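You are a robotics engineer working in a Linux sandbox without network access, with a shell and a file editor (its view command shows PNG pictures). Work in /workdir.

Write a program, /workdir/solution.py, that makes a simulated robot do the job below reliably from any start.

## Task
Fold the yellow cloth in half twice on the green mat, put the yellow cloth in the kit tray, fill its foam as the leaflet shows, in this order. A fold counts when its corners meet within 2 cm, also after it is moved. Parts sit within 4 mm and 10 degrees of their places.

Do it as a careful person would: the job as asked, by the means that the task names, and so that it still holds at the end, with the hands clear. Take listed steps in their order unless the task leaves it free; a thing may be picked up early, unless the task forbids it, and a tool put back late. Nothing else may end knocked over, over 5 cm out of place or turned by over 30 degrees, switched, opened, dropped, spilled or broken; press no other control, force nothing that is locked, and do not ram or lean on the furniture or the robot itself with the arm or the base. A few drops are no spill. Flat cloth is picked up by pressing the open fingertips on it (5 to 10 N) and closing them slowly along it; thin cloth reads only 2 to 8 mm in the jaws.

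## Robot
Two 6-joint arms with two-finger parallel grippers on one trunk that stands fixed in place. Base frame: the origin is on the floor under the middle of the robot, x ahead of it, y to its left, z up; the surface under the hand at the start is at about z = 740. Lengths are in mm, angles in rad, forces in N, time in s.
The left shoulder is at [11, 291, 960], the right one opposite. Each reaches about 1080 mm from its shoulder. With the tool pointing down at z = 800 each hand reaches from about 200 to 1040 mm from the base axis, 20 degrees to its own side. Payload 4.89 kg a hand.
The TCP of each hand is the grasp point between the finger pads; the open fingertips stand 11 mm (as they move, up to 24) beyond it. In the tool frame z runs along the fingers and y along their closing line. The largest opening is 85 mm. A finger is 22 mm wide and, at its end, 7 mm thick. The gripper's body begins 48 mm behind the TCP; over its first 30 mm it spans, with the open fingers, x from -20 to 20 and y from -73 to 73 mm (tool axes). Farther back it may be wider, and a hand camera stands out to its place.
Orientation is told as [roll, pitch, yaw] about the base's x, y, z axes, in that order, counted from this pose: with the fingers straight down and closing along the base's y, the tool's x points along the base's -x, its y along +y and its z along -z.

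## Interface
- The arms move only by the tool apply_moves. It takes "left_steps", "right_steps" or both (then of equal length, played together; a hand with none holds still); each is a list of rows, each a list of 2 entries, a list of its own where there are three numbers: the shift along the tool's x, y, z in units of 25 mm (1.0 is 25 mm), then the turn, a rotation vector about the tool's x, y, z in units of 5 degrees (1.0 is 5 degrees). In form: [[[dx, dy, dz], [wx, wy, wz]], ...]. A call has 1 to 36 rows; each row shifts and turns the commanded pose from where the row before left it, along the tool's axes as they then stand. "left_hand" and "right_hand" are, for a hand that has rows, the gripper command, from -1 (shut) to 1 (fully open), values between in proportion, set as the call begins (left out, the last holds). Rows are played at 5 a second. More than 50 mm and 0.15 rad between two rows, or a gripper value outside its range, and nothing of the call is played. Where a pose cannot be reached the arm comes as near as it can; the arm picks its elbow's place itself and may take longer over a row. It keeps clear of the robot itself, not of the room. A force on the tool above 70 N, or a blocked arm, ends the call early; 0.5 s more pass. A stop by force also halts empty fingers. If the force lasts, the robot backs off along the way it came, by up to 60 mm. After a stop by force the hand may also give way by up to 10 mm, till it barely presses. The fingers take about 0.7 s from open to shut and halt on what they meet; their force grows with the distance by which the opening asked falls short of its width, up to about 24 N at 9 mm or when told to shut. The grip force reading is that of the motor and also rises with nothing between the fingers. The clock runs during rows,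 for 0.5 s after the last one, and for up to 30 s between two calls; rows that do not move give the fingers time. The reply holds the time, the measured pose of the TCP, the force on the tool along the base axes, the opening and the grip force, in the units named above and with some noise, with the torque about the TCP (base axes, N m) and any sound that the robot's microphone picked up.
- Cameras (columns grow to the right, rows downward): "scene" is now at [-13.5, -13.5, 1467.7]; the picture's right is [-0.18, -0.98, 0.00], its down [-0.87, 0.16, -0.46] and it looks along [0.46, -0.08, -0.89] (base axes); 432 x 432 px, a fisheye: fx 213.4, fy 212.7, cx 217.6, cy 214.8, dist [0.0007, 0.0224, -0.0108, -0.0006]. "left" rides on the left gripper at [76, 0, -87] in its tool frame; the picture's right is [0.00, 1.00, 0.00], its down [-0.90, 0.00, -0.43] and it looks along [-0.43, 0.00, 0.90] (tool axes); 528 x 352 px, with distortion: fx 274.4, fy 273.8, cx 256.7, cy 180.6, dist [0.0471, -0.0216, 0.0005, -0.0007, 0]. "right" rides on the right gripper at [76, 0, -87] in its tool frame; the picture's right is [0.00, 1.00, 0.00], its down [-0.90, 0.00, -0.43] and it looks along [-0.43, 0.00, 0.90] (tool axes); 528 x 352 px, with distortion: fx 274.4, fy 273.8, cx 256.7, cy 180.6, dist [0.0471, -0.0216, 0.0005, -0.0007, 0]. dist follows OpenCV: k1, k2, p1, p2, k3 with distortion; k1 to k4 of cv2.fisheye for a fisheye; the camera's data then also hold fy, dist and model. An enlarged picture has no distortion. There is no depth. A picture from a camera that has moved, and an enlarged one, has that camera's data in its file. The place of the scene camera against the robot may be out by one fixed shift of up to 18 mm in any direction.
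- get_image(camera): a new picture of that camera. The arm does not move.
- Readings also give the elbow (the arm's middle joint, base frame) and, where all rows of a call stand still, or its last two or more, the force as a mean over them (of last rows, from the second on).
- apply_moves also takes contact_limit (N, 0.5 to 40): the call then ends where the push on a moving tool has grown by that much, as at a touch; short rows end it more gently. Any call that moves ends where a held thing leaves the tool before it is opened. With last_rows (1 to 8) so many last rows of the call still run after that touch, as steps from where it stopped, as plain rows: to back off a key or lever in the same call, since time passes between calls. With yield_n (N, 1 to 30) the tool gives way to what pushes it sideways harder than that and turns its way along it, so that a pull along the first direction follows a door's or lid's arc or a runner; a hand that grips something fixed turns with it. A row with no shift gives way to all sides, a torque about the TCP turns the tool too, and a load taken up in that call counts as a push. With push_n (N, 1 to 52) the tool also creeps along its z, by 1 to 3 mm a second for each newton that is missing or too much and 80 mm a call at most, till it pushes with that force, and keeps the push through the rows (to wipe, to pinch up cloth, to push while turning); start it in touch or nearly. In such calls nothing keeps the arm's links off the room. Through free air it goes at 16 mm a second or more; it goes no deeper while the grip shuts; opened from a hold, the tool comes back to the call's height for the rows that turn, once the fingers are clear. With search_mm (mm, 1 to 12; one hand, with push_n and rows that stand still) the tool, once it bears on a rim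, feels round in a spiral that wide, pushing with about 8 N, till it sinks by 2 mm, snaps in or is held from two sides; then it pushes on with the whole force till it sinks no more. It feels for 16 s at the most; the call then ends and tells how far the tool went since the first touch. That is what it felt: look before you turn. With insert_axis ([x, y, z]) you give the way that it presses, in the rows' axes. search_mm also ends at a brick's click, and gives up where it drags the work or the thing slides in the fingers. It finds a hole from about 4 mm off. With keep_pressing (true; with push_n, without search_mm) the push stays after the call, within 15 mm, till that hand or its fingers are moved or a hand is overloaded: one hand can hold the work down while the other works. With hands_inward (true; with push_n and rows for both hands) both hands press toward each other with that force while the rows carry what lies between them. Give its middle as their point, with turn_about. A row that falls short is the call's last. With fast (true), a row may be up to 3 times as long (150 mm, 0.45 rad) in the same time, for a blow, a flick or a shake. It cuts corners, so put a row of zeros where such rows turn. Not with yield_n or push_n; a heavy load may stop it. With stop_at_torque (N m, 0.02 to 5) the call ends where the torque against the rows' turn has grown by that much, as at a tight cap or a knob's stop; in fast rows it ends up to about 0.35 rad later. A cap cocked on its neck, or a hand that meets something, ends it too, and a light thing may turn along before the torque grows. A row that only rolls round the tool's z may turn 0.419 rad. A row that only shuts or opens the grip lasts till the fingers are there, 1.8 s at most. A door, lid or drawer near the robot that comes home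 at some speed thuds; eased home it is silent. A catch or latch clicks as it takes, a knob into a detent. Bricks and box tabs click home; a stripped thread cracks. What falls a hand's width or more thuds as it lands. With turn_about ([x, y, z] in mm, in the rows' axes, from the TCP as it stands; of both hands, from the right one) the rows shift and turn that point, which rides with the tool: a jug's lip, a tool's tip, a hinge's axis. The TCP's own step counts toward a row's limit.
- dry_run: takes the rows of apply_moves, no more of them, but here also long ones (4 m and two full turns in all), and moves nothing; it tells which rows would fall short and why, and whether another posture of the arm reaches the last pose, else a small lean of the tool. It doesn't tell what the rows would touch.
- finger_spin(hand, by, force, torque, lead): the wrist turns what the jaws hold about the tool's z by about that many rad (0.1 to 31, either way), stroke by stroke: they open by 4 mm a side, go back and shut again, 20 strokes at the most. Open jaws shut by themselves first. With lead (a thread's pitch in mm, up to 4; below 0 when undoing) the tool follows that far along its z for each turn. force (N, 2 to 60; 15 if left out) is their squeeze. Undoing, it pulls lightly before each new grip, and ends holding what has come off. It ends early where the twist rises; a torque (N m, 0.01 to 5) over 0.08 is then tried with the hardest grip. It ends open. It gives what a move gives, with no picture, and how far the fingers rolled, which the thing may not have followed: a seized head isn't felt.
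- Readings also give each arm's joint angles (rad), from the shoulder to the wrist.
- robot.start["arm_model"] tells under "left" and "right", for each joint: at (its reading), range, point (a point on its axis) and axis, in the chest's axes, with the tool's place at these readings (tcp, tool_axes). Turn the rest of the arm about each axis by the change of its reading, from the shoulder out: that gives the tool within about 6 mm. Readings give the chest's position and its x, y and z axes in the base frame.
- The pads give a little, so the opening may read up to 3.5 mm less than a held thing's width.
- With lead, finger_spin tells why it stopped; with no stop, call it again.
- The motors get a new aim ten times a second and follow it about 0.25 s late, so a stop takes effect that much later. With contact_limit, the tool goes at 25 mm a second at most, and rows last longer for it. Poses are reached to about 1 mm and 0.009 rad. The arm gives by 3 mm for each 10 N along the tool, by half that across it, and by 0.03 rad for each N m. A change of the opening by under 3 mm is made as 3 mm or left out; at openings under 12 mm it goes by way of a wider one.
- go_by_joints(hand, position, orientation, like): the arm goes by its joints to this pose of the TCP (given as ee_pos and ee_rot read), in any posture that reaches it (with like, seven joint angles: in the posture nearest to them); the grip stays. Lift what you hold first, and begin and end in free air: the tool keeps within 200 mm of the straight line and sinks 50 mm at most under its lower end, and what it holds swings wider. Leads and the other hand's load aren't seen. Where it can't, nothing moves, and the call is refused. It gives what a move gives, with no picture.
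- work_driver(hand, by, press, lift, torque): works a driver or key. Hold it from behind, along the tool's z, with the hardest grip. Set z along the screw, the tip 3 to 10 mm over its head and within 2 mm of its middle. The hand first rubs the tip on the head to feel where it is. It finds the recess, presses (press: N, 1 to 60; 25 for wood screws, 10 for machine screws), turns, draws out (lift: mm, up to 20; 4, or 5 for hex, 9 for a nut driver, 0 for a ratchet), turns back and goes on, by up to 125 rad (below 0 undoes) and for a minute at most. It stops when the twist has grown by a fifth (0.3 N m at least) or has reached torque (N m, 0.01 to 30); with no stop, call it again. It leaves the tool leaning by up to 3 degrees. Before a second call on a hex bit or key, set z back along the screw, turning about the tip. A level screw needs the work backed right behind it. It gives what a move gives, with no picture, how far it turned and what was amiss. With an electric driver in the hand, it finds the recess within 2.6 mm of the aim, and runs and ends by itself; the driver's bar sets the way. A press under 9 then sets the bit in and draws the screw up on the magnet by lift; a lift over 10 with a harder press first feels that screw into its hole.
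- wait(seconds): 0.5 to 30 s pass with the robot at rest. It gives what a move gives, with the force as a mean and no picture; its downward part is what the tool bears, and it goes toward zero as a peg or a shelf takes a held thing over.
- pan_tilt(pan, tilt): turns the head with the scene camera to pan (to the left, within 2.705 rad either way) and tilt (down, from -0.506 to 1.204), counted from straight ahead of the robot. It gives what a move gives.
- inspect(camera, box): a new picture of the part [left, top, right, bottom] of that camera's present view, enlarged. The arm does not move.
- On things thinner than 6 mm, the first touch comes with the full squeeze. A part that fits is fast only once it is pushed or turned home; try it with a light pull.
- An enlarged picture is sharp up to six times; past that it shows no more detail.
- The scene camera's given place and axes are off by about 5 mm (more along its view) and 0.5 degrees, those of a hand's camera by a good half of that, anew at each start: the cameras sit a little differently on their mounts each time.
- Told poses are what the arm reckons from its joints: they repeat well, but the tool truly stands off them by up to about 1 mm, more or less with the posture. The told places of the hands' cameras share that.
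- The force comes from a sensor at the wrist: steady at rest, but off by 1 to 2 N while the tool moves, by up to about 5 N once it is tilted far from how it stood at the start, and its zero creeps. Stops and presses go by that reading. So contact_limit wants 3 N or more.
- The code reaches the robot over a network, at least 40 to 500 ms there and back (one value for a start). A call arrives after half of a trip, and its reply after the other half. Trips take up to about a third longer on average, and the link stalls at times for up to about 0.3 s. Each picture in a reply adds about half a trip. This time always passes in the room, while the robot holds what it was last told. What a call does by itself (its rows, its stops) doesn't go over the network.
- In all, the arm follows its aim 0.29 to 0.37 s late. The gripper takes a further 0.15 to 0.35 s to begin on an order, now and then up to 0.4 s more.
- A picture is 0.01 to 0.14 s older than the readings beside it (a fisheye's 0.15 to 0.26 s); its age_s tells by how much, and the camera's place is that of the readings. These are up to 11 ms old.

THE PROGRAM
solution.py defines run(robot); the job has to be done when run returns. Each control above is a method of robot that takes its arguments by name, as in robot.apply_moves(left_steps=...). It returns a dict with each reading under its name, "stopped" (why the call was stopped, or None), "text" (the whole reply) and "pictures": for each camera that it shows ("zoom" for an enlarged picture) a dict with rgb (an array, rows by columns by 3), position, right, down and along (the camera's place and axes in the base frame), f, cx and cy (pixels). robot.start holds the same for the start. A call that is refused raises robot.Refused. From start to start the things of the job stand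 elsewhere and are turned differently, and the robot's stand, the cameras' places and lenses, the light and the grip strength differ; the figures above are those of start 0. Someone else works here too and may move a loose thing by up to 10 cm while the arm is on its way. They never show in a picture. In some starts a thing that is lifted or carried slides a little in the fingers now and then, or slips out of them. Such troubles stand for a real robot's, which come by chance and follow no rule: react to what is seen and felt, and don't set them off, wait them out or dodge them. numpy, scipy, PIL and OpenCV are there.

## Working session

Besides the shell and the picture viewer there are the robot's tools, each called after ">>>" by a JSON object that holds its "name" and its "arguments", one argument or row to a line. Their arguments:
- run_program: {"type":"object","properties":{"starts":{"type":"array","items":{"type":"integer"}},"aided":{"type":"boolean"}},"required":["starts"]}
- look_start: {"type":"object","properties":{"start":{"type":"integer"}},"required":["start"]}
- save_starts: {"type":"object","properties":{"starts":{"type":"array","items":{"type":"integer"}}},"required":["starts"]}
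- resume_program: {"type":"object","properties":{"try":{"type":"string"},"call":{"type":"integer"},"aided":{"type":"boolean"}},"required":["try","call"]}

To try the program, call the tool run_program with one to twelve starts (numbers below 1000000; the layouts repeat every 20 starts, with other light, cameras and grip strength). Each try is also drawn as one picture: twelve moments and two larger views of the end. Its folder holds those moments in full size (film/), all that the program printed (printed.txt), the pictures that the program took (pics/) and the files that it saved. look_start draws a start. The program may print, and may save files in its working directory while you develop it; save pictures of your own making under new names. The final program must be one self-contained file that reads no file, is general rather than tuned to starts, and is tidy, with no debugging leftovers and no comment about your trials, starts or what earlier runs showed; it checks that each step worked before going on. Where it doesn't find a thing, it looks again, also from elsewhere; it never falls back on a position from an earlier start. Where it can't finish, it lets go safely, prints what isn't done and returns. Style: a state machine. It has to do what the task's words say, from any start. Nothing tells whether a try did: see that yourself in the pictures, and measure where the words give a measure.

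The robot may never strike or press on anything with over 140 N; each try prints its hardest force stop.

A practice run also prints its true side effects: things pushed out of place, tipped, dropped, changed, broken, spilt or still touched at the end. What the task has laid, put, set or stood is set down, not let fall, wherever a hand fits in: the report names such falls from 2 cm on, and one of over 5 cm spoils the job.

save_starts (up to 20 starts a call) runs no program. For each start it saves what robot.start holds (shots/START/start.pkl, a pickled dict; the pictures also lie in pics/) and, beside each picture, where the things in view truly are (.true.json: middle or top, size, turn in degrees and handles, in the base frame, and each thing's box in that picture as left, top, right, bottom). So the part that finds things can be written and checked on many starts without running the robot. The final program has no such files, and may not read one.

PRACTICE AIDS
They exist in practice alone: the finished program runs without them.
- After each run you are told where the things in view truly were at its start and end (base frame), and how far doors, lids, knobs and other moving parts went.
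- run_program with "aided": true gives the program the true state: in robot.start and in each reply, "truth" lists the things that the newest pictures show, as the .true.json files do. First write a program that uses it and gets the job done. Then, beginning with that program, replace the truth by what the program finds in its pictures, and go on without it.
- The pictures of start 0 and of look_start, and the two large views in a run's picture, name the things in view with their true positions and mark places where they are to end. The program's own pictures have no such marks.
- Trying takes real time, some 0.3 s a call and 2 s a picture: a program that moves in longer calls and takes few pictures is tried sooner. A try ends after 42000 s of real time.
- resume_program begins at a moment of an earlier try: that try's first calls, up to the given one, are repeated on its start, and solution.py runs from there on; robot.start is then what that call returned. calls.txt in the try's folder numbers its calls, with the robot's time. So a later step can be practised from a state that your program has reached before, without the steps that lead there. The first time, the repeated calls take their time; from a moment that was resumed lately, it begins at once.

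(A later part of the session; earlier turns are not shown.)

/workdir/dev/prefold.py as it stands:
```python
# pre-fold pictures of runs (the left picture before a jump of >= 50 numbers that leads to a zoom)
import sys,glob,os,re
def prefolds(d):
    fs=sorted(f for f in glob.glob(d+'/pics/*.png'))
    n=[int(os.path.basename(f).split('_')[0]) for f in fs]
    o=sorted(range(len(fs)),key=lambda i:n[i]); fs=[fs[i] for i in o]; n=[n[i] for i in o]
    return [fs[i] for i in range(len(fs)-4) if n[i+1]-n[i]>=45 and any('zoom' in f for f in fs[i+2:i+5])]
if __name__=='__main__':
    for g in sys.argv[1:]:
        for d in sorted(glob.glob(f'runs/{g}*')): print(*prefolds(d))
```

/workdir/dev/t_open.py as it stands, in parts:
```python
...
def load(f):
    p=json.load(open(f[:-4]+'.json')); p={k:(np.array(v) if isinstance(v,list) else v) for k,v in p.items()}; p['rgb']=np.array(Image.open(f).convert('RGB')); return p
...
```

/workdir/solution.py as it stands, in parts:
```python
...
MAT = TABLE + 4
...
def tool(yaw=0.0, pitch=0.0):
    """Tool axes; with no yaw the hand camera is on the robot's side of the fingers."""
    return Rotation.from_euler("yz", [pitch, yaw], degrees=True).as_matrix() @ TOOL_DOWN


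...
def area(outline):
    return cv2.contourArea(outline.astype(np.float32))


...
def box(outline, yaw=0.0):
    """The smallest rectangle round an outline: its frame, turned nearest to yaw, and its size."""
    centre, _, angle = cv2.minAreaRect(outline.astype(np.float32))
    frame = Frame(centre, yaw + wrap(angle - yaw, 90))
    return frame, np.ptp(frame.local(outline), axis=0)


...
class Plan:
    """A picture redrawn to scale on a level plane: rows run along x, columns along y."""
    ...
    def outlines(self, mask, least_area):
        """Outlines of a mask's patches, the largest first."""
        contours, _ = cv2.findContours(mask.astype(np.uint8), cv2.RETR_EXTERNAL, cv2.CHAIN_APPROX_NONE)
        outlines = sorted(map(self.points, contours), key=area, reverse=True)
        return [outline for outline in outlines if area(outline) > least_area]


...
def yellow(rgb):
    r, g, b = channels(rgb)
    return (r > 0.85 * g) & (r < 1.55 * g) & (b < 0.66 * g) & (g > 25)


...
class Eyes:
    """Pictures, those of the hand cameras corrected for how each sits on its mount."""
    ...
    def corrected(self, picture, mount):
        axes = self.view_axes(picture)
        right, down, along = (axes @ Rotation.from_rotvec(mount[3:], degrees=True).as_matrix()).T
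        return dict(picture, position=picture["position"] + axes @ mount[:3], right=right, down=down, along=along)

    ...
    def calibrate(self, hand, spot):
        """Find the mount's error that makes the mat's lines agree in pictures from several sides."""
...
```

```bash
cd /workdir && cat src/40_cloth.py
```

```text
# ------------------------------------------------------------------- cloth

class Pair:
    """Both hands side by side on the cloth; its frame lies midway between them."""

    def __init__(self, left, right, splay=0.0, yaws=(-90.0, 90.0)):
        self.frame = Frame((left + right) / 2, bearing(left - right) - 90)
        self.half = norm(left - right) / 2
        self.splay = dict(zip(HANDS, np.broadcast_to(splay, 2)))
        self.yaws = dict(zip(HANDS, yaws))

    def space(self, half):
        """Set the hands so far from the middle, the wrists splayed where they would be too near each other."""
        self.half, self.splay = half, dict.fromkeys(HANDS, np.interp(half, (40, 90), (14, 0)))

    def poses(self, frame, height, lean=0.0):
        """The hands about a frame, at a height over the mat, the wrists leaned back."""
        poses = {}
        for hand in HANDS:
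            axes = leaned(tool(frame.yaw + self.yaws[hand]), SIDE[hand] * frame.left, self.splay[hand])
            poses[hand] = at(frame.point(0, SIDE[hand] * self.half), MAT + height), leaned(axes, -frame.ahead, lean)
        return poses

    def along(self, frame, stations):
        """The path through stations (ahead of a frame, height, lean)."""
        return [self.poses(frame.moved(ahead), height, lean) for ahead, height, lean in stations]

    def toward(self, goal, share):
        """A frame part of the way from the pair's own to another one."""
        start = self.frame
        return Frame(start.origin + share * (goal.origin - start.origin), start.yaw + share * wrap(goal.yaw - start.yaw))

    def carried(self, goal, heights, leans):
        """The path to another frame, with the heights and leans spread evenly along it."""
        return [self.poses(self.toward(goal, share), *(np.interp(share, np.linspace(0, 1, len(values)), values)
                                                       for values in (heights, leans))) for share in np.linspace(0, 1, 9)]


def to_upper_finger(axes):
    return axes[:, 1] * np.sign(axes[2, 1])


def edge_point(outline, frame, left=0.0):
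    """Where the outline ends straight ahead of a frame, so far to the left."""
    local = frame.local(outline)
    near = local[np.abs(local[:, 1] - left) < 6]
    if not len(near):
        raise StepFailed("the cloth has an odd shape")
    return frame.point(near[:, 0].max(), left)


def chord(outline, frame, left=0.0):
    """Where the outline ends ahead of a frame and behind it, so far to the left."""
    return edge_point(outline, frame, left), edge_point(outline, frame.moved(0, 0, 180), -left)


def along_edges(outline, corner, distance):
    """The points of the outline so far from a corner, to either side."""
    start = np.roll(outline, -np.argmin(np.linalg.norm(outline - corner, axis=1)), 0)
    return np.array([side[np.argmax(np.linalg.norm(side - corner, axis=1) > distance)] for side in (start, start[::-1])])


def bluntness(outline, outward):
    """How far the outline's corner falls short of where its two edges would meet."""
    near, far = (along_edges(outline, extreme(outline, heading(outward)), distance) for distance in (45, 110))
    share = np.linalg.lstsq((far - near).T, near[1] - near[0], rcond=None)[0][0]
    return np.linalg.norm(outline - near[0] - share * (far[0] - near[0]), axis=1).min()


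def top_layer_gap(plan, yaw):
    """From the outermost corner in a close view to the top layer: the largest yellow patch that no edge crosses."""
    cloth = yellow(plan.rgb) & plan.seen
    outlines = plan.outlines(cloth, 400)
    if outlines:
        grey = np.log(plan.rgb[..., :2].sum(2) + 20)
        any_edge = np.hypot(*slopes(cv2.GaussianBlur(grey, (0, 0), 2)))
        side_edge = np.abs(slopes(cv2.GaussianBlur(grey, (0, 0), 1.5, sigmaY=6))[0])
        hem_line = np.abs(cv2.Sobel(cv2.GaussianBlur(grey, (0, 0), 6, sigmaY=1.2), cv2.CV_32F, 0, 2, ksize=5))
        smooth = [edge < times * np.median(edge[cloth]) for edge, times in ((any_edge, 3.5), (side_edge, 5), (hem_line, 5))]
        tops = plan.outlines(cv2.morphologyEx(np.uint8(cloth & np.all(smooth, 0)), cv2.MORPH_OPEN, disc(31)), 200)
        if tops:
            corner = Frame(extreme(outlines[0], heading(yaw + 60)), yaw)
            SAVE(plan, "gap", [corner.origin, *tops[0][::40]])
            return np.linalg.norm(corner.local(tops[0]) * (1.2, 1), axis=1).min() - 1.5
    return np.inf


class Cloth:
    """Opening, folding and stowing the cloth."""

    MET = 18.0          # the widest gap between the corners that will do
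    FOLDED = 167, 163   # the folded cloth is longer or wider only if its halves lie shifted
    FLAP = 48.0         # a pleat this far from the hem falls open again by its weight
    INSET = 13.0        # of a pinch from the side
    FREE_END = 55.0     # of the first fold beyond the right hand, for the left to take
    CORNER, NEAR_HINGE = 135.0, 26.0    # where the hands hold the first fold, from the second
    PAGE_TURN = ((6, -89, 46, 35, 3, 18), (24, -71, 70, 28, 9, 32), (55, -38, 80, 25, 15, 55), (71, -2, 75, 23, 15, 78),
                 (68, 33, 65, 25, 8, 106), (50, 57, 50, 32, 2, 140), (25, 72, 34, 42, 0, 170), (6, 82, 22, 45, 0, 180))
    SWING = (1, 0, -2, 2, 0, -2, 2, 0, -2, 1, 0, 0, 0, 0, 0)
    LAYING = ((230, 137, 30), (180, 128, 30), (140, 118, 30), (100, 106, 30), (75, 92, 30),
              (45, 60, 30), (27, 28, 33), (16, 14, 35), (0, 12, 35))

    def __init__(self, arms, eyes, mat):
        self.arms, self.eyes, self.mat = arms, eyes, mat
        self.home = Frame((min(mat.origin[0] - 65, 675), max(mat.origin[1] - 75, 20)), mat.yaw)
        self.hang = {1: self.home.moved(-105), -1: self.home.moved(810 - self.home.origin[0])}   # by the way it is laid
        self.fold = Frame((mat.origin[0] - 145, min(mat.origin[1] - 30, 110)), mat.yaw)
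        self.on_mat = mat, 215
        self.place = mat.origin
        self.outline = None
        self.trail = mat.ahead      # the side that trailed when it was last laid, and so lies open

    @property
    def hand(self):
        """The hand on the cloth's side."""
        return "left" if self.place[1] > -110 else "right"

    def look(self, distance=420.0, thickness=2.0):
        for _ in range(4):
            picture = self.eyes.look(self.hand, at(self.place, MAT), distance)
            plan = Plan(picture, self.place, 260, MAT + thickness)
            outlines = plan.outlines(yellow(plan.rgb), 5000)
            if not outlines:
                self.place = self.eyes.survey(yellow, 5000)
                continue
            aim, self.place, self.outline = self.place, centroid(outlines[0]), outlines[0]
            if norm(self.place - aim) < 45:
                DEV("look", round(area(self.outline)), box(self.outline)[1].round(), box(self.outline)[0].yaw, TRUE())
                SAVE(plan, "look")
                return
        raise StepFailed("the cloth is not in full view")

    def check_hold(self, hands=HANDS):
        if not all(self.arms.EMPTY < self.arms.width(hand) < 14 for hand in hands):
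            raise StepFailed("the cloth is not in the fingers")

    def press(self, poses, opening, force):
        """Set the open fingertips on the cloth; tells the force readings that go with that press."""
        self.arms.travel({hand: (tip + 30 * UP, axes) for hand, (tip, axes) in poses.items()}, opening, MAT + 110)
        self.arms.rest(poses, 2)
        wanted = {hand: self.arms.force(hand)[2] + force for hand in poses}
        self.arms.follow([{hand: (tip - drawn_back(opening) * UP, axes) for hand, (tip, axes) in poses.items()}], speed=100)
        if not any(self.arms.bear(wanted, opening, opening) < max(1, 0.3 * count) for count in range(14)):
            raise StepFailed("the fingertips do not rest on the cloth")
        DEV("  pressed", {h: round(self.arms.tip(h)[2] - MAT + drawn_back(opening), 1) for h in poses})
        return wanted

    def tighten(self, hands):
        """Jaws that have halted on loose cloth squeeze fully only on a new order."""
        slack = [hand for hand in hands if self.arms.squeeze(hand) < 15]
        if slack:
            self.arms.rest(slack, 1, 3.1)
            self.arms.rest(slack, 1, 0)

    def shut(self, hands):
        self.arms.rest(hands, 1, 0)
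        self.tighten(hands)

    def pinch(self, poses, openings, force=3.5):
        """Pinch up the top layer, closing the pressed fingertips step by step; a hand that misses tries the next opening."""
        for opening in openings:
            wanted = self.press(poses, opening, force)
            steps = [*np.linspace(opening, 14, round((opening - 14) / 9) + 1), 0]
            for before, after in zip(steps, steps[1:]):
                self.arms.bear(wanted, before, after)
            self.arms.nudge(dict.fromkeys(poses, 1.5 * UP))
            self.tighten(poses)
            DEV("  take", {h: (self.arms.width(h), self.arms.squeeze(h)) for h in poses}, TRUE())
            poses = {hand: pose for hand, pose in poses.items() if self.arms.width(hand) < self.arms.EMPTY}
            if not poses:
                return
        raise StepFailed("the fingers did not catch the cloth")

    def let_go(self):
        """Open the jaws at once, so that the pleat in them springs out, and leave upward."""
        self.arms.rest(HANDS, 5, 70)
        self.arms.follow([{hand: self.arms.body.raised(hand, *self.arms.poses()[hand], MAT + 70) for hand in HANDS}], speed=120)

    def set_down(self):
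        """Lay whatever the fingers still hold aloft on the mat, trailing, and let it go."""
        hands = [hand for hand in HANDS if self.arms.EMPTY < self.arms.width(hand) < 14 and self.arms.tip(hand)[2] > MAT + 30]
        if hands:
            for hand in set(HANDS) - set(hands):
                self.arms.shift([hand], vec(0, 40 * SIDE[hand], 20))
                self.arms.travel({hand: self.arms.PARK[hand]})
            middle = np.mean([self.arms.tip(hand) for hand in hands], 0)
            onward = 1 if middle[0] < self.home.origin[0] else -1
            points = at(self.home.origin, max(middle[2], MAT + 60)), at(self.home.point(130 * onward, 0), MAT + 15)
            self.arms.follow([{hand: (self.arms.tip(hand) + point - middle, self.arms.axes(hand)) for hand in hands}
                              for point in points], speed=120)
            self.place, self.trail = self.home.origin, -onward * self.home.ahead
        self.let_go()

    def corners(self, outward, fan=45.0):
        return [extreme(self.outline, heading(outward + turn)) for turn in (fan, -fan)]

    def draw_near(self):
        """Drag the cloth toward the robot, till both hands reach its far end."""
        way = unit(vec(200, 0) - self.place)
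        ends = list(zip(HANDS, self.corners(0)))
        pull = next((pull for pull in range(0, 250, 10)
                     if all(self.arms.body.reaches(hand, at(end + pull * way, MAT + 130), tool()) for hand, end in ends)), 250) + 40
        self.drag({"left": self.place}, way, pull, 50)
        self.trail = -way

    def drag(self, spots, way, distance, opening=30):
        """Draw the cloth along under pressed fingertips; what is tucked under on the trailing side rolls out."""
        self.press({hand: (at(spot, MAT + 3), tool(wrap(bearing(way), 180))) for hand, spot in spots.items()}, opening, 6)
        self.arms.shift(spots, at(distance * way, 0), speed=70, push_n=7)
        DEV("  dragged", [self.arms.force(h) for h in spots], TRUE())
        self.arms.nudge(dict.fromkeys(spots, 30 * UP), opening + 4)
        self.place = self.place + distance * way

    def smooth(self):
        """Drag the laid cloth by its near edge, and then by its left edge unless it is flat already."""
        self.look()
        out, size = box(self.outline, 180)
        if self.trail @ out.ahead < 0 or size[1] < 0.85 * CLOTH or area(self.outline) < 0.6 * CLOTH ** 2:
            return
        right, left = self.corners(out.yaw)
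        corner, past_tray = Frame(left, out.yaw), heading(min(out.yaw, self.mat.yaw + 183))
        self.drag({hand: edge_point(self.outline, corner, run) - 28 * out.ahead
                   for hand, run in zip(HANDS, (42, max(corner.local(right)[1] - 45, 205)))}, past_tray, 135)
        self.look()
        if not self.lies_open():
            out = box(self.outline, 90)[0]
            self.drag({"left": edge_point(self.outline, out, -10) - 24 * out.ahead}, out.ahead, 120, 78)

    def lies_open(self):
        """Whether the cloth makes its full square, with no pleat in it and no corner tucked in."""
        frame, size = box(self.outline)
        diagonals = sum(np.ptp(self.outline @ heading(frame.yaw + turn)) for turn in (45, -45))
        if area(self.outline) < 0.93 * CLOTH ** 2 or any(abs(size - CLOTH) > 14) or diagonals < 2.66 * CLOTH:
            return False
        across, *spans = (norm(np.subtract(*chord(self.outline, frame.moved(0, 0, turn), left)))
                          for turn, left in product((90, 0), (0, 120, -120)))
        tuck = max(bluntness(self.outline, frame.yaw + turn) for turn in (45, 135, 225, 315))
        DEV("  diagonals", diagonals, "across", across, "spans", np.round(spans), "tuck", tuck)
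        return across > CLOTH - 6.5 and min(spans) > CLOTH - 21 and tuck < 15

    def lift_plans(self, corners):
        """Ways to take two corners and hang the cloth over the mat: (grips, pair, direction to lay it, path)."""
        for ends, yaws in product(sorted((corners, corners[::-1]), key=lambda ends: -ends[0][1]),
                                  ((-90, 90), (90, 90), (-90, -90))):
            inward = unit(self.place - (ends[0] + ends[1]) / 2)
            sides = [unit(extreme(along_edges(self.outline, corner, 60), inward) - corner) for corner in ends]
            spots = [corner + self.FLAP * side + self.INSET * left_of(side) * np.sign(left_of(side) @ (self.place - corner))
                     for corner, side in zip(ends, sides)]
            pair = Pair(*spots, yaws=yaws)
            pair.space(pair.half)
            onward = -np.sign(pair.frame.ahead @ inward)
            grips = {hand: (at(spot, MAT + 4), leaned(tool(bearing(-onward * side) + pair.yaws[hand]),
                                                      SIDE[hand] * pair.frame.left, pair.splay[hand]))
                     for hand, spot, side in zip(HANDS, spots, sides)}
            start = {hand: (tip + 60 * UP, axes) for hand, (tip, axes) in grips.items()}
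            pair.frame = pair.frame.moved(-40 * onward)
            path = pair.carried(self.hang[onward], (120, 215, 275, 290), (0, 0 if onward > 0 else 22))
            if self.arms.body.gap(start) > 2 * self.arms.LEAST_GAP and self.arms.can_follow(path, start, 10):
                yield grips, pair, onward, path

    def shake_out(self):
        """Lift the cloth by the ends of the edge that trailed, let it hang taut and lay it down trailing."""
        for _ in range(3):
            plan = next(self.lift_plans(self.corners(box(self.outline, bearing(self.trail))[0].yaw, 50)), None)
            if plan:
                break
            self.draw_near()
            self.look()
        else:
            raise StepFailed("the hands do not both reach the cloth")
        grips, pair, onward, path = plan
        self.pinch(grips, (50, 56, 62))
        self.arms.follow(path)
        hang, lean = self.hang[onward], 0 if onward > 0 else 22
        pair.space(145)
        self.arms.follow([pair.poses(hang, 290, lean)], speed=20, contact_limit=3)
        pair.space(norm(self.arms.tip("left") - self.arms.tip("right")) / 2 - 1)
        DEV("  gap", round(2 * pair.half + 2), onward, [self.arms.width(h) for h in HANDS], TRUE())
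        self.arms.follow([pair.poses(hang.moved(onward * run), height, lean if height > 180 else 10) for run, height in
                          ((-15, 255), (30, 212), (160, 75), (240, 28), (320, 10))], speed=150)
        self.arms.rest(HANDS, 4, 26)
        beyond = pair.poses(hang.moved(onward * 365), 0, 10)
        self.arms.follow([{hand: self.arms.body.raised(hand, *beyond[hand], MAT + height) for hand in HANDS}
                          for height in (16, 60)], speed=90)
        self.place, self.trail = hang.point(onward * 215, 0), -onward * hang.ahead

    def hang_and_lay(self, pair, goal):
        """Let the held cloth hang and swing, so that its layers line up, and lay it down trailing."""
        self.arms.nudge(dict.fromkeys(HANDS, at(20 * pair.frame.ahead, 0)), shares=self.SWING)
        self.arms.follow(pair.carried(goal.moved(235), (175, 147), (10, 30)), speed=150)
        self.arms.rest(HANDS, 2)
        DEV("  hangs", [self.arms.width(h) for h in HANDS], TRUE())
        self.check_hold()
        self.arms.follow(pair.along(goal, self.LAYING), speed=90)
        DEV("  laid", TRUE())
        self.place, self.trail = goal.point(60, 0), goal.ahead

    def fold_once(self):
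        """Lift the middle line till both halves hang together and lay them down; both hands keep their hold."""
        frame = box(self.outline)[0]
        middle = Pair(*(np.mean(chord(self.outline, frame, left), 0) for left in (90, -90))).frame
        left, right = chord(self.outline, middle.moved(0, 0, 90))
        curled = (CLOTH - norm(left - right)) / 2       # under the right edge
        pair = Pair(left - self.INSET * middle.left, right + (self.FREE_END - curled) * middle.left, yaws=(-90, -90))
        self.pinch(pair.poses(pair.frame, 2), (39, 42, 45), 5)
        self.arms.follow([pair.poses(pair.frame, 20), pair.poses(pair.frame, 175, 10)], speed=110)
        self.hang_and_lay(pair, self.fold.moved(0, CLOTH / 2 - self.INSET - pair.half))

    def on_fold(self, hand, ahead, left, height, lean=45.0, aside=0.0, turn=0.0):
        """A hand's pose about the middle of the first fold, with its wrist leaned back and aside to the left."""
        axes = leaned(tool(self.fold.yaw - 90 + turn), self.fold.left, aside)
        return {hand: (at(self.fold.point(ahead, left), MAT + height), leaned(axes, -self.fold.ahead, lean))}

    def gape(self, hands, opening, next_opening):
        """Open or close leaned jaws so that the lower finger stays in its place."""
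        openings = np.linspace(opening, next_opening, int(abs(next_opening - opening) / 18) + 2)
        for before, after in zip(openings, openings[1:]):
            self.arms.nudge({hand: (after - before) / 2 * to_upper_finger(self.arms.axes(hand))
                             + (drawn_back(after) - drawn_back(before)) * self.arms.axes(hand)[:, 2] for hand in hands}, after)

    def fold_twice(self):
        """The right hand turns its half over like a page and hands its end to the left, which presses both ends together."""
        self.gape(["left"], 3, 14)
        self.arms.follow([self.on_fold("left", 3, self.CORNER, 12, aside=34)], speed=60)
        self.gape(["left"], 14, 66)
        self.arms.follow([self.on_fold("right", *station) for station in self.PAGE_TURN], speed=110)
        self.arms.follow([self.on_fold("right", 5, 102, 18, turn=180)], speed=60)
        self.check_hold(["right"])
        SHOT("over")
        self.gape(["left"], 66, 14)
        self.shut(["left"])
        DEV("  met", [self.arms.width(h) for h in HANDS], TRUE())
        self.check_hold()

    def square_up(self):
        """The right hand runs along its edge to the second fold, and both lay the cloth down anew."""
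        self.arms.rest(["right"], 1, 14)
        self.arms.follow([self.on_fold("right", 3, left, 14, turn=180) for left in (85, self.NEAR_HINGE)], speed=50)
        self.shut(["right"])
        self.regrip(self.on_fold("left", 3, self.CORNER, 11, aside=12))
        DEV("  zipped", [self.arms.width(h) for h in HANDS], TRUE())
        SHOT("zipped")
        pair = Pair(self.fold.point(0, self.CORNER), self.fold.point(0, self.NEAR_HINGE), (12, 0))
        goal, pair.frame = pair.frame, pair.frame.moved(110)
        self.arms.follow(pair.along(goal, ((10, 40, 40), (50, 110, 30), (110, 175, 10))), speed=110)
        self.hang_and_lay(pair, goal)

    def regrip(self, poses):
        self.arms.rest(poses, 1, 12)
        self.arms.follow([poses], speed=50)
        self.shut(poses)
        self.check_hold(poses)

    def leave(self):
        """Let the folded cloth go, with its held corner bent up a little, so that a finger gets under it again."""
        self.arms.rest(["right"], 1, 14)
        self.arms.follow([self.on_fold("right", *station, 35, turn=180) for station in ((-2, 38, 14), (-25, 38, 45), (-40, -40, 70))], speed=60)
        self.regrip(self.on_fold("left", -5, self.CORNER, 11, 35))
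        self.arms.follow([self.on_fold("left", 2, self.CORNER, 8, 0), self.on_fold("left", 6, self.CORNER, 7, -20)], speed=60)
        self.arms.rest(["left"], 1, 16)
        self.arms.shift(["left"], 30 * UP, speed=60)

    def check_folded(self, within):
        """See that the cloth makes a square of half its side, inside a (frame, half size)."""
        self.look(300, 4)
        size = box(self.outline)[1]
        if any(size < CLOTH / 2 - 11) or any(size > self.FOLDED) or area(self.outline) < 0.88 * size.prod():
            raise StepFailed("the cloth does not lie folded")
        if np.abs(within[0].local(self.outline)).max() > within[1]:
            raise StepFailed("the cloth is not in its place")

    def open_corner(self):
        """The frame at the folded cloth's corner where its own four corners meet."""
        yaw = box(self.outline, bearing(self.trail))[0].yaw
        return Frame(self.corners(yaw, 55)[0], yaw)

    def corner_gap(self, within):
        self.check_folded(within)
        corner = self.open_corner()
        middle = at(corner.point(-22, -24), MAT + 3)
        self.eyes.aim(self.hand, middle, 230, corner.yaw - 80, 30)
        plan = Plan(self.eyes.close_up(self.hand, middle), middle, 42, middle[2], 0.2)
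        DEV("  gap seen", top_layer_gap(plan, corner.yaw), TRUE())
        return top_layer_gap(plan, corner.yaw)

    def draw_top(self, gap):
        """Draw the top layer with one fingertip toward the other, a stop beside the cloth, too near for the rest to arch."""
        side, opening = self.open_corner().moved(-45, 0, 90), np.clip(gap + 12, 32, 48)
        axes = leaned(tool(side.yaw - 90), side.ahead, np.degrees(2.5 / (opening - 8)))
        stop = at(edge_point(self.outline, side) + 3 * side.ahead, MAT + 2.2)
        tip = stop + opening / 2 * to_upper_finger(axes) + drawn_back(opening) * axes[:, 2]
        self.arms.travel({self.hand: (tip + 35 * UP, axes)}, opening, MAT + 60)
        self.arms.follow([{self.hand: (tip, axes)}], speed=25, contact_limit=4)
        self.arms.rest([self.hand], 1, opening - 8)
        self.gape([self.hand], opening - 8, 16)
        DEV("  drawn", opening, self.arms.tip(self.hand)[2] - MAT, self.arms.force(self.hand), TRUE())
        self.arms.nudge({self.hand: 35 * UP})

    def even_out(self, within):
        """Bring the corners of the folded cloth together, and see that they meet."""
        gap = self.corner_gap(within)
        for enough in (11, 14, self.MET):
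            self.draw_top(gap)
            gap = self.corner_gap(within)
            if gap < enough:
                return
        raise StepFailed("the cloth's corners do not meet")

    def scoop(self, inset, splay):
        """Turn the first fold up with a fingertip of each hand, go down behind it and shut the jaws.

        The left hand is so far in from the open side, and leaned outward by the splay.
        """
        def lower_finger_at(ahead, height, lean=8.0):
            return {hand: (tip + opening / 2 * to_upper_finger(axes) + drawn_back(opening) * axes[:, 2] + error[hand] * UP, axes)
                    for hand, (tip, axes) in pair.poses(pair.frame.moved(ahead), height, lean).items()}

        frame = box(self.outline, bearing(-self.trail))[0]
        right, left = (frame.local(corner)[1] for corner in self.corners(frame.yaw, 60))
        pair = Pair(edge_point(self.outline, frame, left + inset), edge_point(self.outline, frame, right - 26), (splay, 10))
        opening, error = 66, dict.fromkeys(HANDS, 0)
        self.press(lower_finger_at(-7, 2 + drawn_back(opening)), opening, 2.5)
        error = {hand: max(self.arms.tip(hand)[2] - tip[2], -1) for hand, (tip, _) in lower_finger_at(-7, 1).items()}
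        for stations in ([(-7, 2.5)], [(4, 2)], [(7, 9), (12.5, 14)], [(12.5, 2.5)], [(12, 4.5, 28)]):
            self.arms.follow([lower_finger_at(*station) for station in stations], speed=25)
        self.gape(HANDS, opening, 14)
        self.shut(HANDS)
        SHOT("shut")
        DEV("  shut", [self.arms.width(h) for h in HANDS], TRUE())
        return pair

    def holds_all_layers(self, pair):
        """Whether both hands hold the cloth and none of it has stayed on the mat under the left one."""
        behind = [[at(pair.frame.point(ahead, pair.half - right), MAT) for ahead in range(4, 24)] for right in range(-10, 40)]
        rgb, seen = sample(self.eyes.picture("left"), behind)
        DEV("  behind", yellow(rgb).mean(), seen.mean(), [self.arms.width(h) for h in HANDS])
        return (yellow(rgb) & seen).mean() < 0.1 and min(map(self.arms.width, HANDS)) > self.arms.EMPTY

    def lift_folded(self):
        """Take the folded cloth by its first fold. A top half that comes alone is put back so that the other one shows."""
        self.check_folded(self.on_mat)
        for inset, splay in ((17, 0), (32, 3), (40, 6), (24, 0)):
            pair = self.scoop(inset, splay)
            with suppress(HoldLost):
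                self.arms.follow([pair.poses(pair.frame.moved(32), 45, 30)], speed=80)
            if self.holds_all_layers(pair):
                return pair
            self.arms.follow([pair.poses(pair.frame.moved(17), 9, 28)], speed=60)
            self.arms.rest(HANDS, 1, 18)
            self.arms.follow(pair.along(pair.frame, ((-5, 14, 28), (-15, 50, 28))), speed=60)
            self.even_out(self.on_mat)
        raise StepFailed("the fingers do not get under the folded cloth")

    def stow(self, bay):
        """Draw the folded cloth over the foam into the tray."""
        pair = self.lift_folded()
        pair.frame = pair.frame.moved(80)
        self.arms.follow(pair.carried(bay.moved(170), (175, 200, 200, 185), (20, 45)), speed=120)
        self.arms.rest(HANDS, 2)
        DEV("  hangs", [self.arms.width(h) for h in HANDS], TRUE())
        self.check_hold()
        self.arms.follow(pair.along(bay, ((170, 170, 45), (130, 160, 42), (95, 143, 38), (60, 112, 35), (-5, 52, 25),
                                          (-40, 25, 12), (-53, 11, 4), (-65, 10, 0))), speed=70)
        self.arms.rest(HANDS, 1, 18)
        self.arms.shift(HANDS, 50 * UP, speed=60)
        self.place, self.trail = bay.origin, bay.ahead

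    def fetch(self):
        """Bring the cloth back to the mat if it is at the tray, taking it lightly by its middle."""
        self.look()
        if self.mat.local(self.place)[1] > -230:
            return
        for height in (6, 3.5, 2):
            tip = at(self.place, MAT + height - drawn_back(60))
            self.arms.travel({self.hand: (tip + 50 * UP, tool())}, 60)
            self.arms.follow([{self.hand: (tip, tool())}], speed=25, contact_limit=4)
            for before, after in ((60, 45), (45, 30), (30, 14), (14, 0)):
                self.arms.nudge({self.hand: (drawn_back(before) - drawn_back(after)) * UP}, after)
            self.tighten([self.hand])
            if self.arms.width(self.hand) > self.arms.EMPTY:
                self.arms.follow([{self.hand: self.arms.body.raised(self.hand, at(spot, 0), tool(), MAT + 270)}
                                  for spot in (self.place, self.hang[1].origin)], speed=150)
                self.set_down()
                return self.look()
            self.look()
        raise StepFailed("the fingers did not catch the cloth")
```

```bash
cd /workdir && sed -i 's/\*o\[:8\]/*o[:16]/' dev/t_width2.py && python3 dev/t_width2.py 180 2>&1 | tail -20; for s in 91 96 97; do echo == $s; cat runs/180_start$s/printed.txt; ls runs/180_start$s/pics/*.png | wc -l; done
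```

```text
180_109 OPEN299 hem290 l153/153x156 l149/153x154 l149/153x156 r154/155x153 r152/154x154 r152/153x154
180_89 OPEN293 hem288 l150/150x155 l150/153x155 l153/156x157 r156/156x155 r154/156x155 r155/155x156
180_90 OPEN293 hem283 l152/152x157 l149/154x158 r155/155x154 r154/155x156 r154/154x155
180_91 OPEN296 hem285 l151/154x158 l151/152x163 l152/154x159 r154/154x163 r154/154x161 r153/153x161
180_92 OPEN299 hem289 l151/151x158 l149/153x155 l151/155x156 r156/157x155 r153/155x157 r153/155x157
180_93 OPEN296 hem287 l153/157x159 l155/157x158 r157/157x156 r155/155x157 r155/155x156
180_94 OPEN296 hem289 l152/152x154 l151/154x156 r156/157x156 r155/157x156 r155/157x156
180_95 OPEN301 hem291 l151/152x158 l150/153x156 l150/153x155 r154/154x156 r154/154x156 r154/154x156
180_96 OPEN299 hem292 l153/153x156 l153/154x156 OPEN301 hem286 l154/155x155 l152/153x156 r157/159x155 r155/158x156 r156/158x156
180_97 OPEN302 hem291 l155/157x163 l156/160x163 OPEN296 hem289 l154/154x152 l153/154x153 l152/153x153 l153/153x153 OPEN296 hem291 l153/153x155 l151/153x155 l152/152x155 r158/158x154 r155/155x154 r154/155x154 r154/154x154
180_98 OPEN296 hem288 l151/151x154 l151/153x155 r155/155x154 r151/153x155 r151/153x155
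180_99 OPEN299 hem285 l151/152x155 l151/151x154 r154/154x155 r152/154x154 r152/153x154
== 91
The kit is packed.
82
== 96
stow: the cloth does not lie folded
The kit is packed.
93
== 97
fold_twice: the cloth does not lie folded
stow: the cloth does not lie folded
The kit is packed.
149
```

View /workdir/runs/180_start97/film.png

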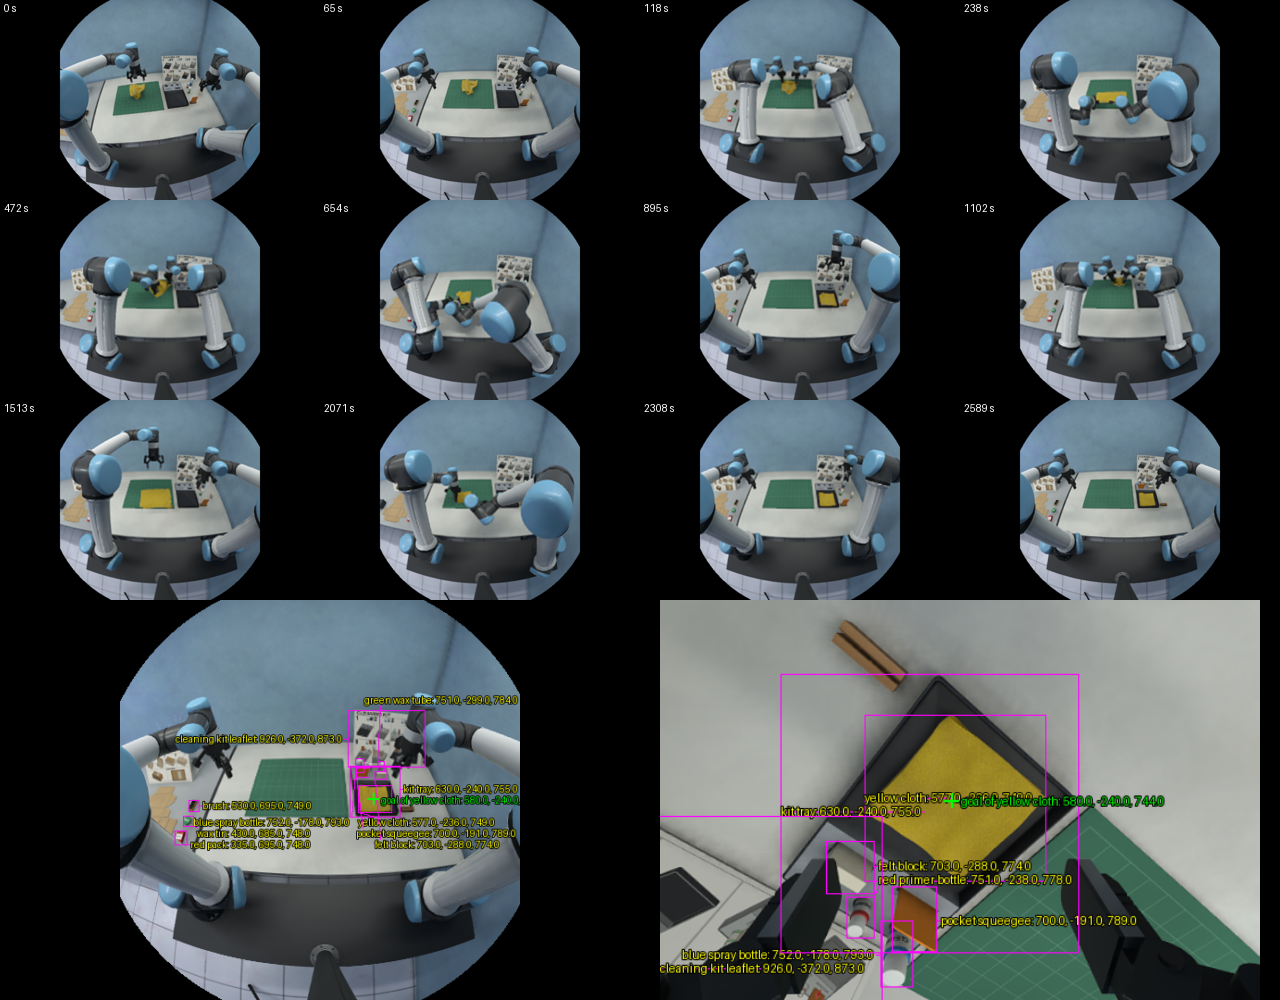

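```bash
cd /workdir && cat > dev/t_tray.py <<'EOF'
# sizes of the cloth in all right-hand pictures of the tray at 300 mm
import sys,glob,os,numpy as np
sys.path[:0]=['/workdir','/workdir/dev']
import solution; from solution import *
from t_open import load
class A:
    PARK={}
    def travel(s,*a): pass
    def rest(s,*a): pass
for g in sys.argv[1:]:
  for d in sorted(glob.glob(f'runs/{g}')):
    fs=sorted(glob.glob(d+'/pics/*.png'),key=lambda f:int(os.path.basename(f).split('_')[0]))[3:]
    E=Eyes(None,A())
    for h,k in (('left',1),('right',0)):
        ps=[load(f) for f in fs if h in f][k:k+4]; it=iter(ps); E.picture=lambda hand:next(it)
        p=ps[2]; spot=(p['position']-tool(0,-10)@E.CAMERA)[:2]; E.calibrate(h,spot)
    print(d)
    for i,f in enumerate(fs):
        if 'zoom' in f or 'scene' in f: continue
        h='left' if 'left' in f else 'right'; p=E.corrected(load(f),E.mount[h])
        dist=(MAT-p['position'][2])/p['along'][2]
        if not 280<p['position'][2]-MAT<320: continue
        c=p['position']+p['along']*dist-[60,0,0]
        pl=Plan(p,c,270,MAT+4); outs=pl.outlines(yellow(pl.rgb),5000)
        if outs:
            fr,sz=box(outs[0]); print('  ',os.path.basename(f),fr.origin.round(),round(fr.yaw),sz.round(),round(area(outs[0])/sz.prod(),3))
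EOF
python3 dev/t_tray.py 180_start96 180_start97 179_start68 180_start91
```

```text
runs/180_start96
   177_left.png [640. 187.] -1 [156. 153.] 0.952
   191_left.png [639. 192.] -1 [156. 154.] 0.956
   201_left.png [640. 192.] -1 [157. 154.] 0.951
   231_right.png [ 619. -199.] -4 [157. 164.] 0.926
   445_left.png [641. 189.] -1 [155. 155.] 0.955
   458_left.png [641. 190.] 0 [156. 153.] 0.959
   468_left.png [641. 190.] 0 [156. 153.] 0.961
   497_right.png [ 623. -197.] 0 [155. 159.] 0.952
   510_right.png [ 623. -194.] 0 [156. 158.] 0.945
   652_right.png [ 624. -194.] 0 [156. 158.] 0.949
runs/180_start97
   181_left.png [592. 174.] 6 [163. 157.] 0.922
   195_left.png [594. 188.] 6 [163. 160.] 0.947
   209_left.png [592. 198.] 5 [162. 172.] 0.939
   372_left.png [588. 180.] -2 [152. 154.] 0.963
   384_left.png [588. 181.] -2 [153. 154.] 0.958
   397_left.png [588. 182.] -2 [153. 153.] 0.965
   409_left.png [589. 183.] -2 [153. 153.] 0.959
   420_left.png [588. 183.] -1 [153. 154.] 0.957
   451_right.png [ 576. -248.] 2 [174. 165.] 0.86
   997_left.png [592. 181.] 0 [155. 153.] 0.958
   1009_left.png [592. 184.] 0 [155. 153.] 0.971
   1021_left.png [592. 185.] 0 [155. 152.] 0.974
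   1031_left.png [591. 185.] 0 [155. 153.] 0.965
   1059_right.png [ 574. -248.] -3 [154. 158.] 0.949
   1071_right.png [ 575. -243.] -3 [154. 155.] 0.959
   1083_right.png [ 576. -236.] -1 [154. 155.] 0.962
   1224_right.png [ 576. -236.] -1 [154. 154.] 0.964
runs/179_start68
   256_left.png [636. 179.] -2 [156. 152.] 0.945
   269_left.png [636. 182.] -2 [156. 153.] 0.943
   282_left.png [636. 185.] -2 [155. 155.] 0.944
   292_left.png [636. 185.] -2 [155. 155.] 0.952
   325_right.png [ 618. -254.] -5 [156. 163.] 0.933
   586_left.png [635. 181.] -2 [154. 153.] 0.959
   599_left.png [634. 183.] 0 [154. 152.] 0.966
   609_left.png [634. 183.] 0 [154. 152.] 0.965
   641_right.png [ 620. -248.] -4 [157. 158.] 0.944
   653_right.png [ 622. -242.] -4 [157. 156.] 0.947
runs/180_start91
   295_left.png [634. 190.] 2 [158. 154.] 0.931
   308_left.png [636. 189.] 2 [163. 152.] 0.922
   321_left.png [634. 190.] 1 [159. 154.] 0.94
   331_left.png [635. 190.] 1 [159. 154.] 0.94
   361_right.png [ 622. -190.] 4 [163. 154.] 0.915
   374_right.png [ 624. -183.] 5 [161. 154.] 0.929
   403_right.png [ 670. -174.] 14 [ 77. 169.] 0.746
   518_right.png [ 624. -183.] 6 [161. 153.] 0.93
```

```bash
cd /workdir && cat dev/mont.py; python3 - <<'EOF'
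from PIL import Image
import numpy as np
fs=['180_start96/pics/231_right','180_start97/pics/451_right','179_start68/pics/325_right','180_start97/pics/181_left','180_start97/pics/209_left','180_start91/pics/518_right']
ims=[]
for f in fs:
    im=Image.open(f'runs/{f}.png').convert('RGB'); a=np.array(im).astype(int)
    m=(a[...,0]>a[...,2]+60)&(a[...,1]>a[...,2]+40)
    ys,xs=np.nonzero(m); cx,cy=int(np.median(xs)),int(np.median(ys))
    ims.append(im.crop((cx-110,cy-110,cx+110,cy+110)).resize((520,520),Image.LANCZOS))
M=Image.new('RGB',(1560,1040))
for i,im in enumerate(ims): M.paste(im,(i%3*520,i//3*520))
M.save('view/m.png')
EOF
```

```text
import sys,glob,os
from PIL import Image, ImageDraw
def mont(fs,out,cols=3,w=528):
    ims=[Image.open(f).convert('RGB') for f in fs]
    ims=[i.resize((w,int(i.height*w/i.width)),Image.LANCZOS) for i in ims]
    rows=[ims[i:i+cols] for i in range(0,len(ims),cols)]
    H=sum(max(i.height for i in r) for r in rows)
    W=Image.new('RGB',(w*cols,H)); y=0; k=0; d=ImageDraw.Draw(W)
    for r in rows:
        for j,i in enumerate(r):
            W.paste(i,(j*w,y)); d.text((j*w+3,y+3),'/'.join(fs[k].split('/')[1:]).replace('pics/',''),fill=(255,0,0)); k+=1
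        y+=max(i.height for i in r)
    W.save(out)
if __name__=='__main__':
    cols=int(sys.argv[1]); w=int(sys.argv[2]); mont(sys.argv[3:],'view/m.png',cols,w)
```

View /workdir/view/m.png

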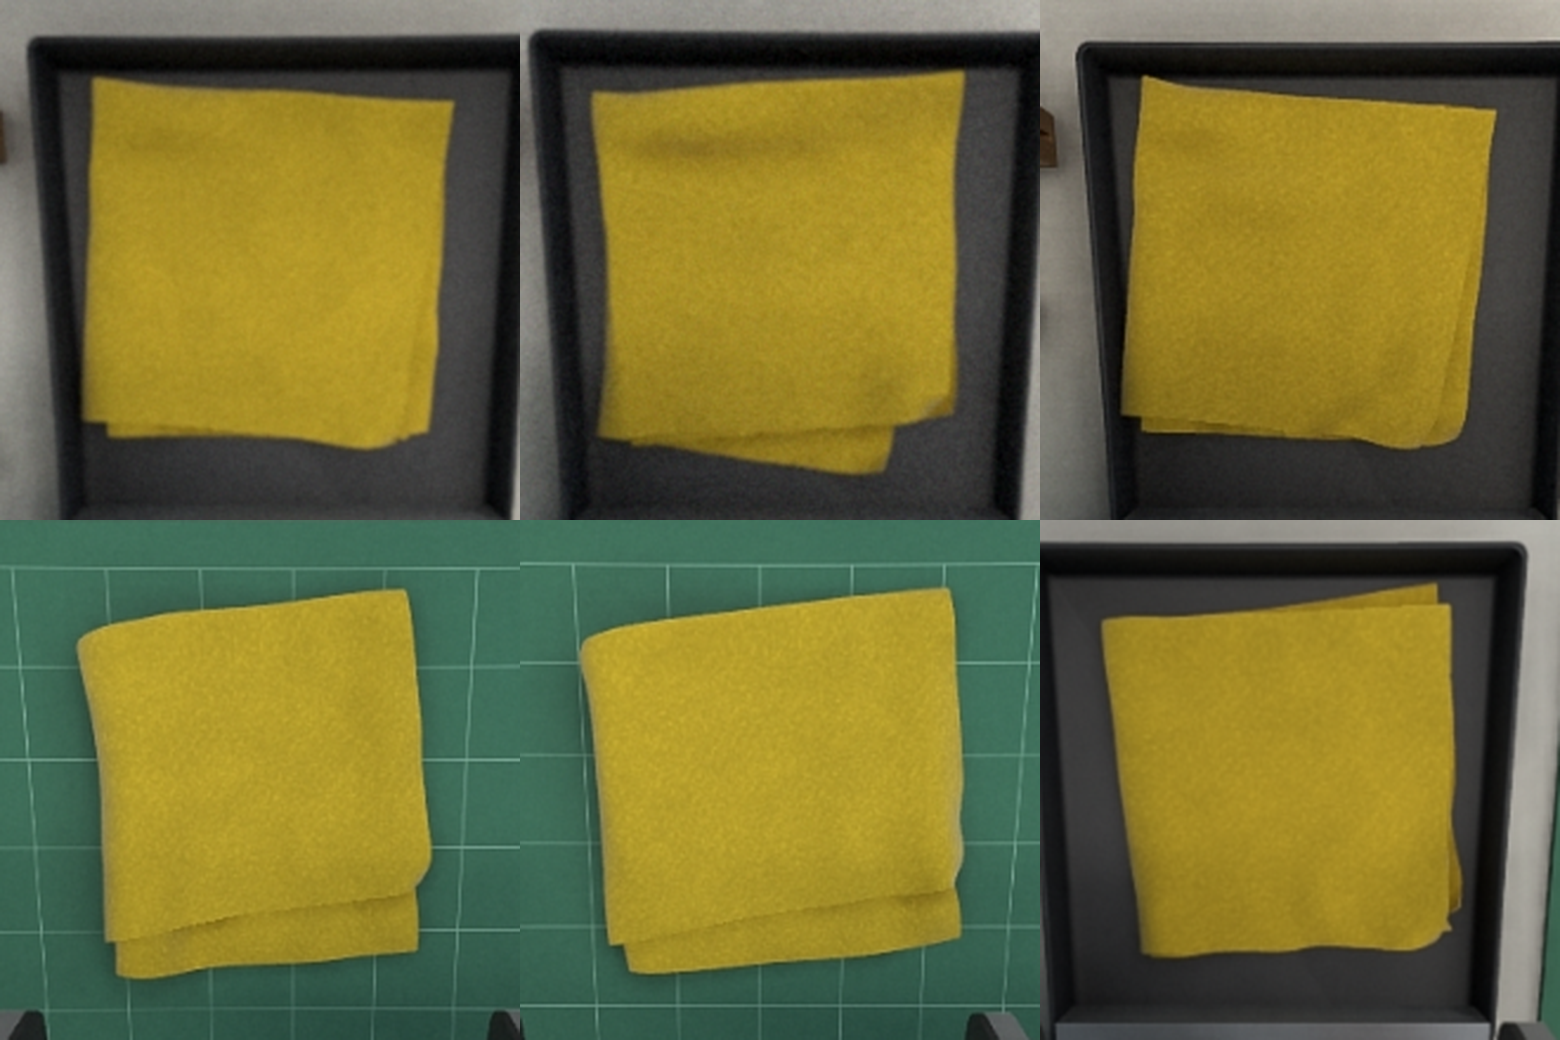

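```bash
cd /workdir && z() { ls runs/180_start$1/pics/*zoom*.png | awk -F/ '{split($NF,a,"_"); print a[1]+0, $0}' | sort -n | cut -d' ' -f2; }; python3 dev/mont.py 4 390 $(z 97 | tail -7) $(z 96 | tail -1) $(z 91 | tail -4); for s in 94 95; do ls runs/180_start$s/pics/*.png | awk -F/ '{split($NF,a,"_"); print a[1]+0, $0}' | sort -n | cut -d' ' -f2 | tail -5; done
```

```text
runs/180_start94/pics/457_right.png
runs/180_start94/pics/460_right.png
runs/180_start94/pics/463_right.png
runs/180_start94/pics/466_right.png
runs/180_start94/pics/467_zoom.png
runs/180_start95/pics/396_right.png
runs/180_start95/pics/399_right.png
runs/180_start95/pics/402_right.png
runs/180_start95/pics/405_right.png
runs/180_start95/pics/406_zoom.png
```

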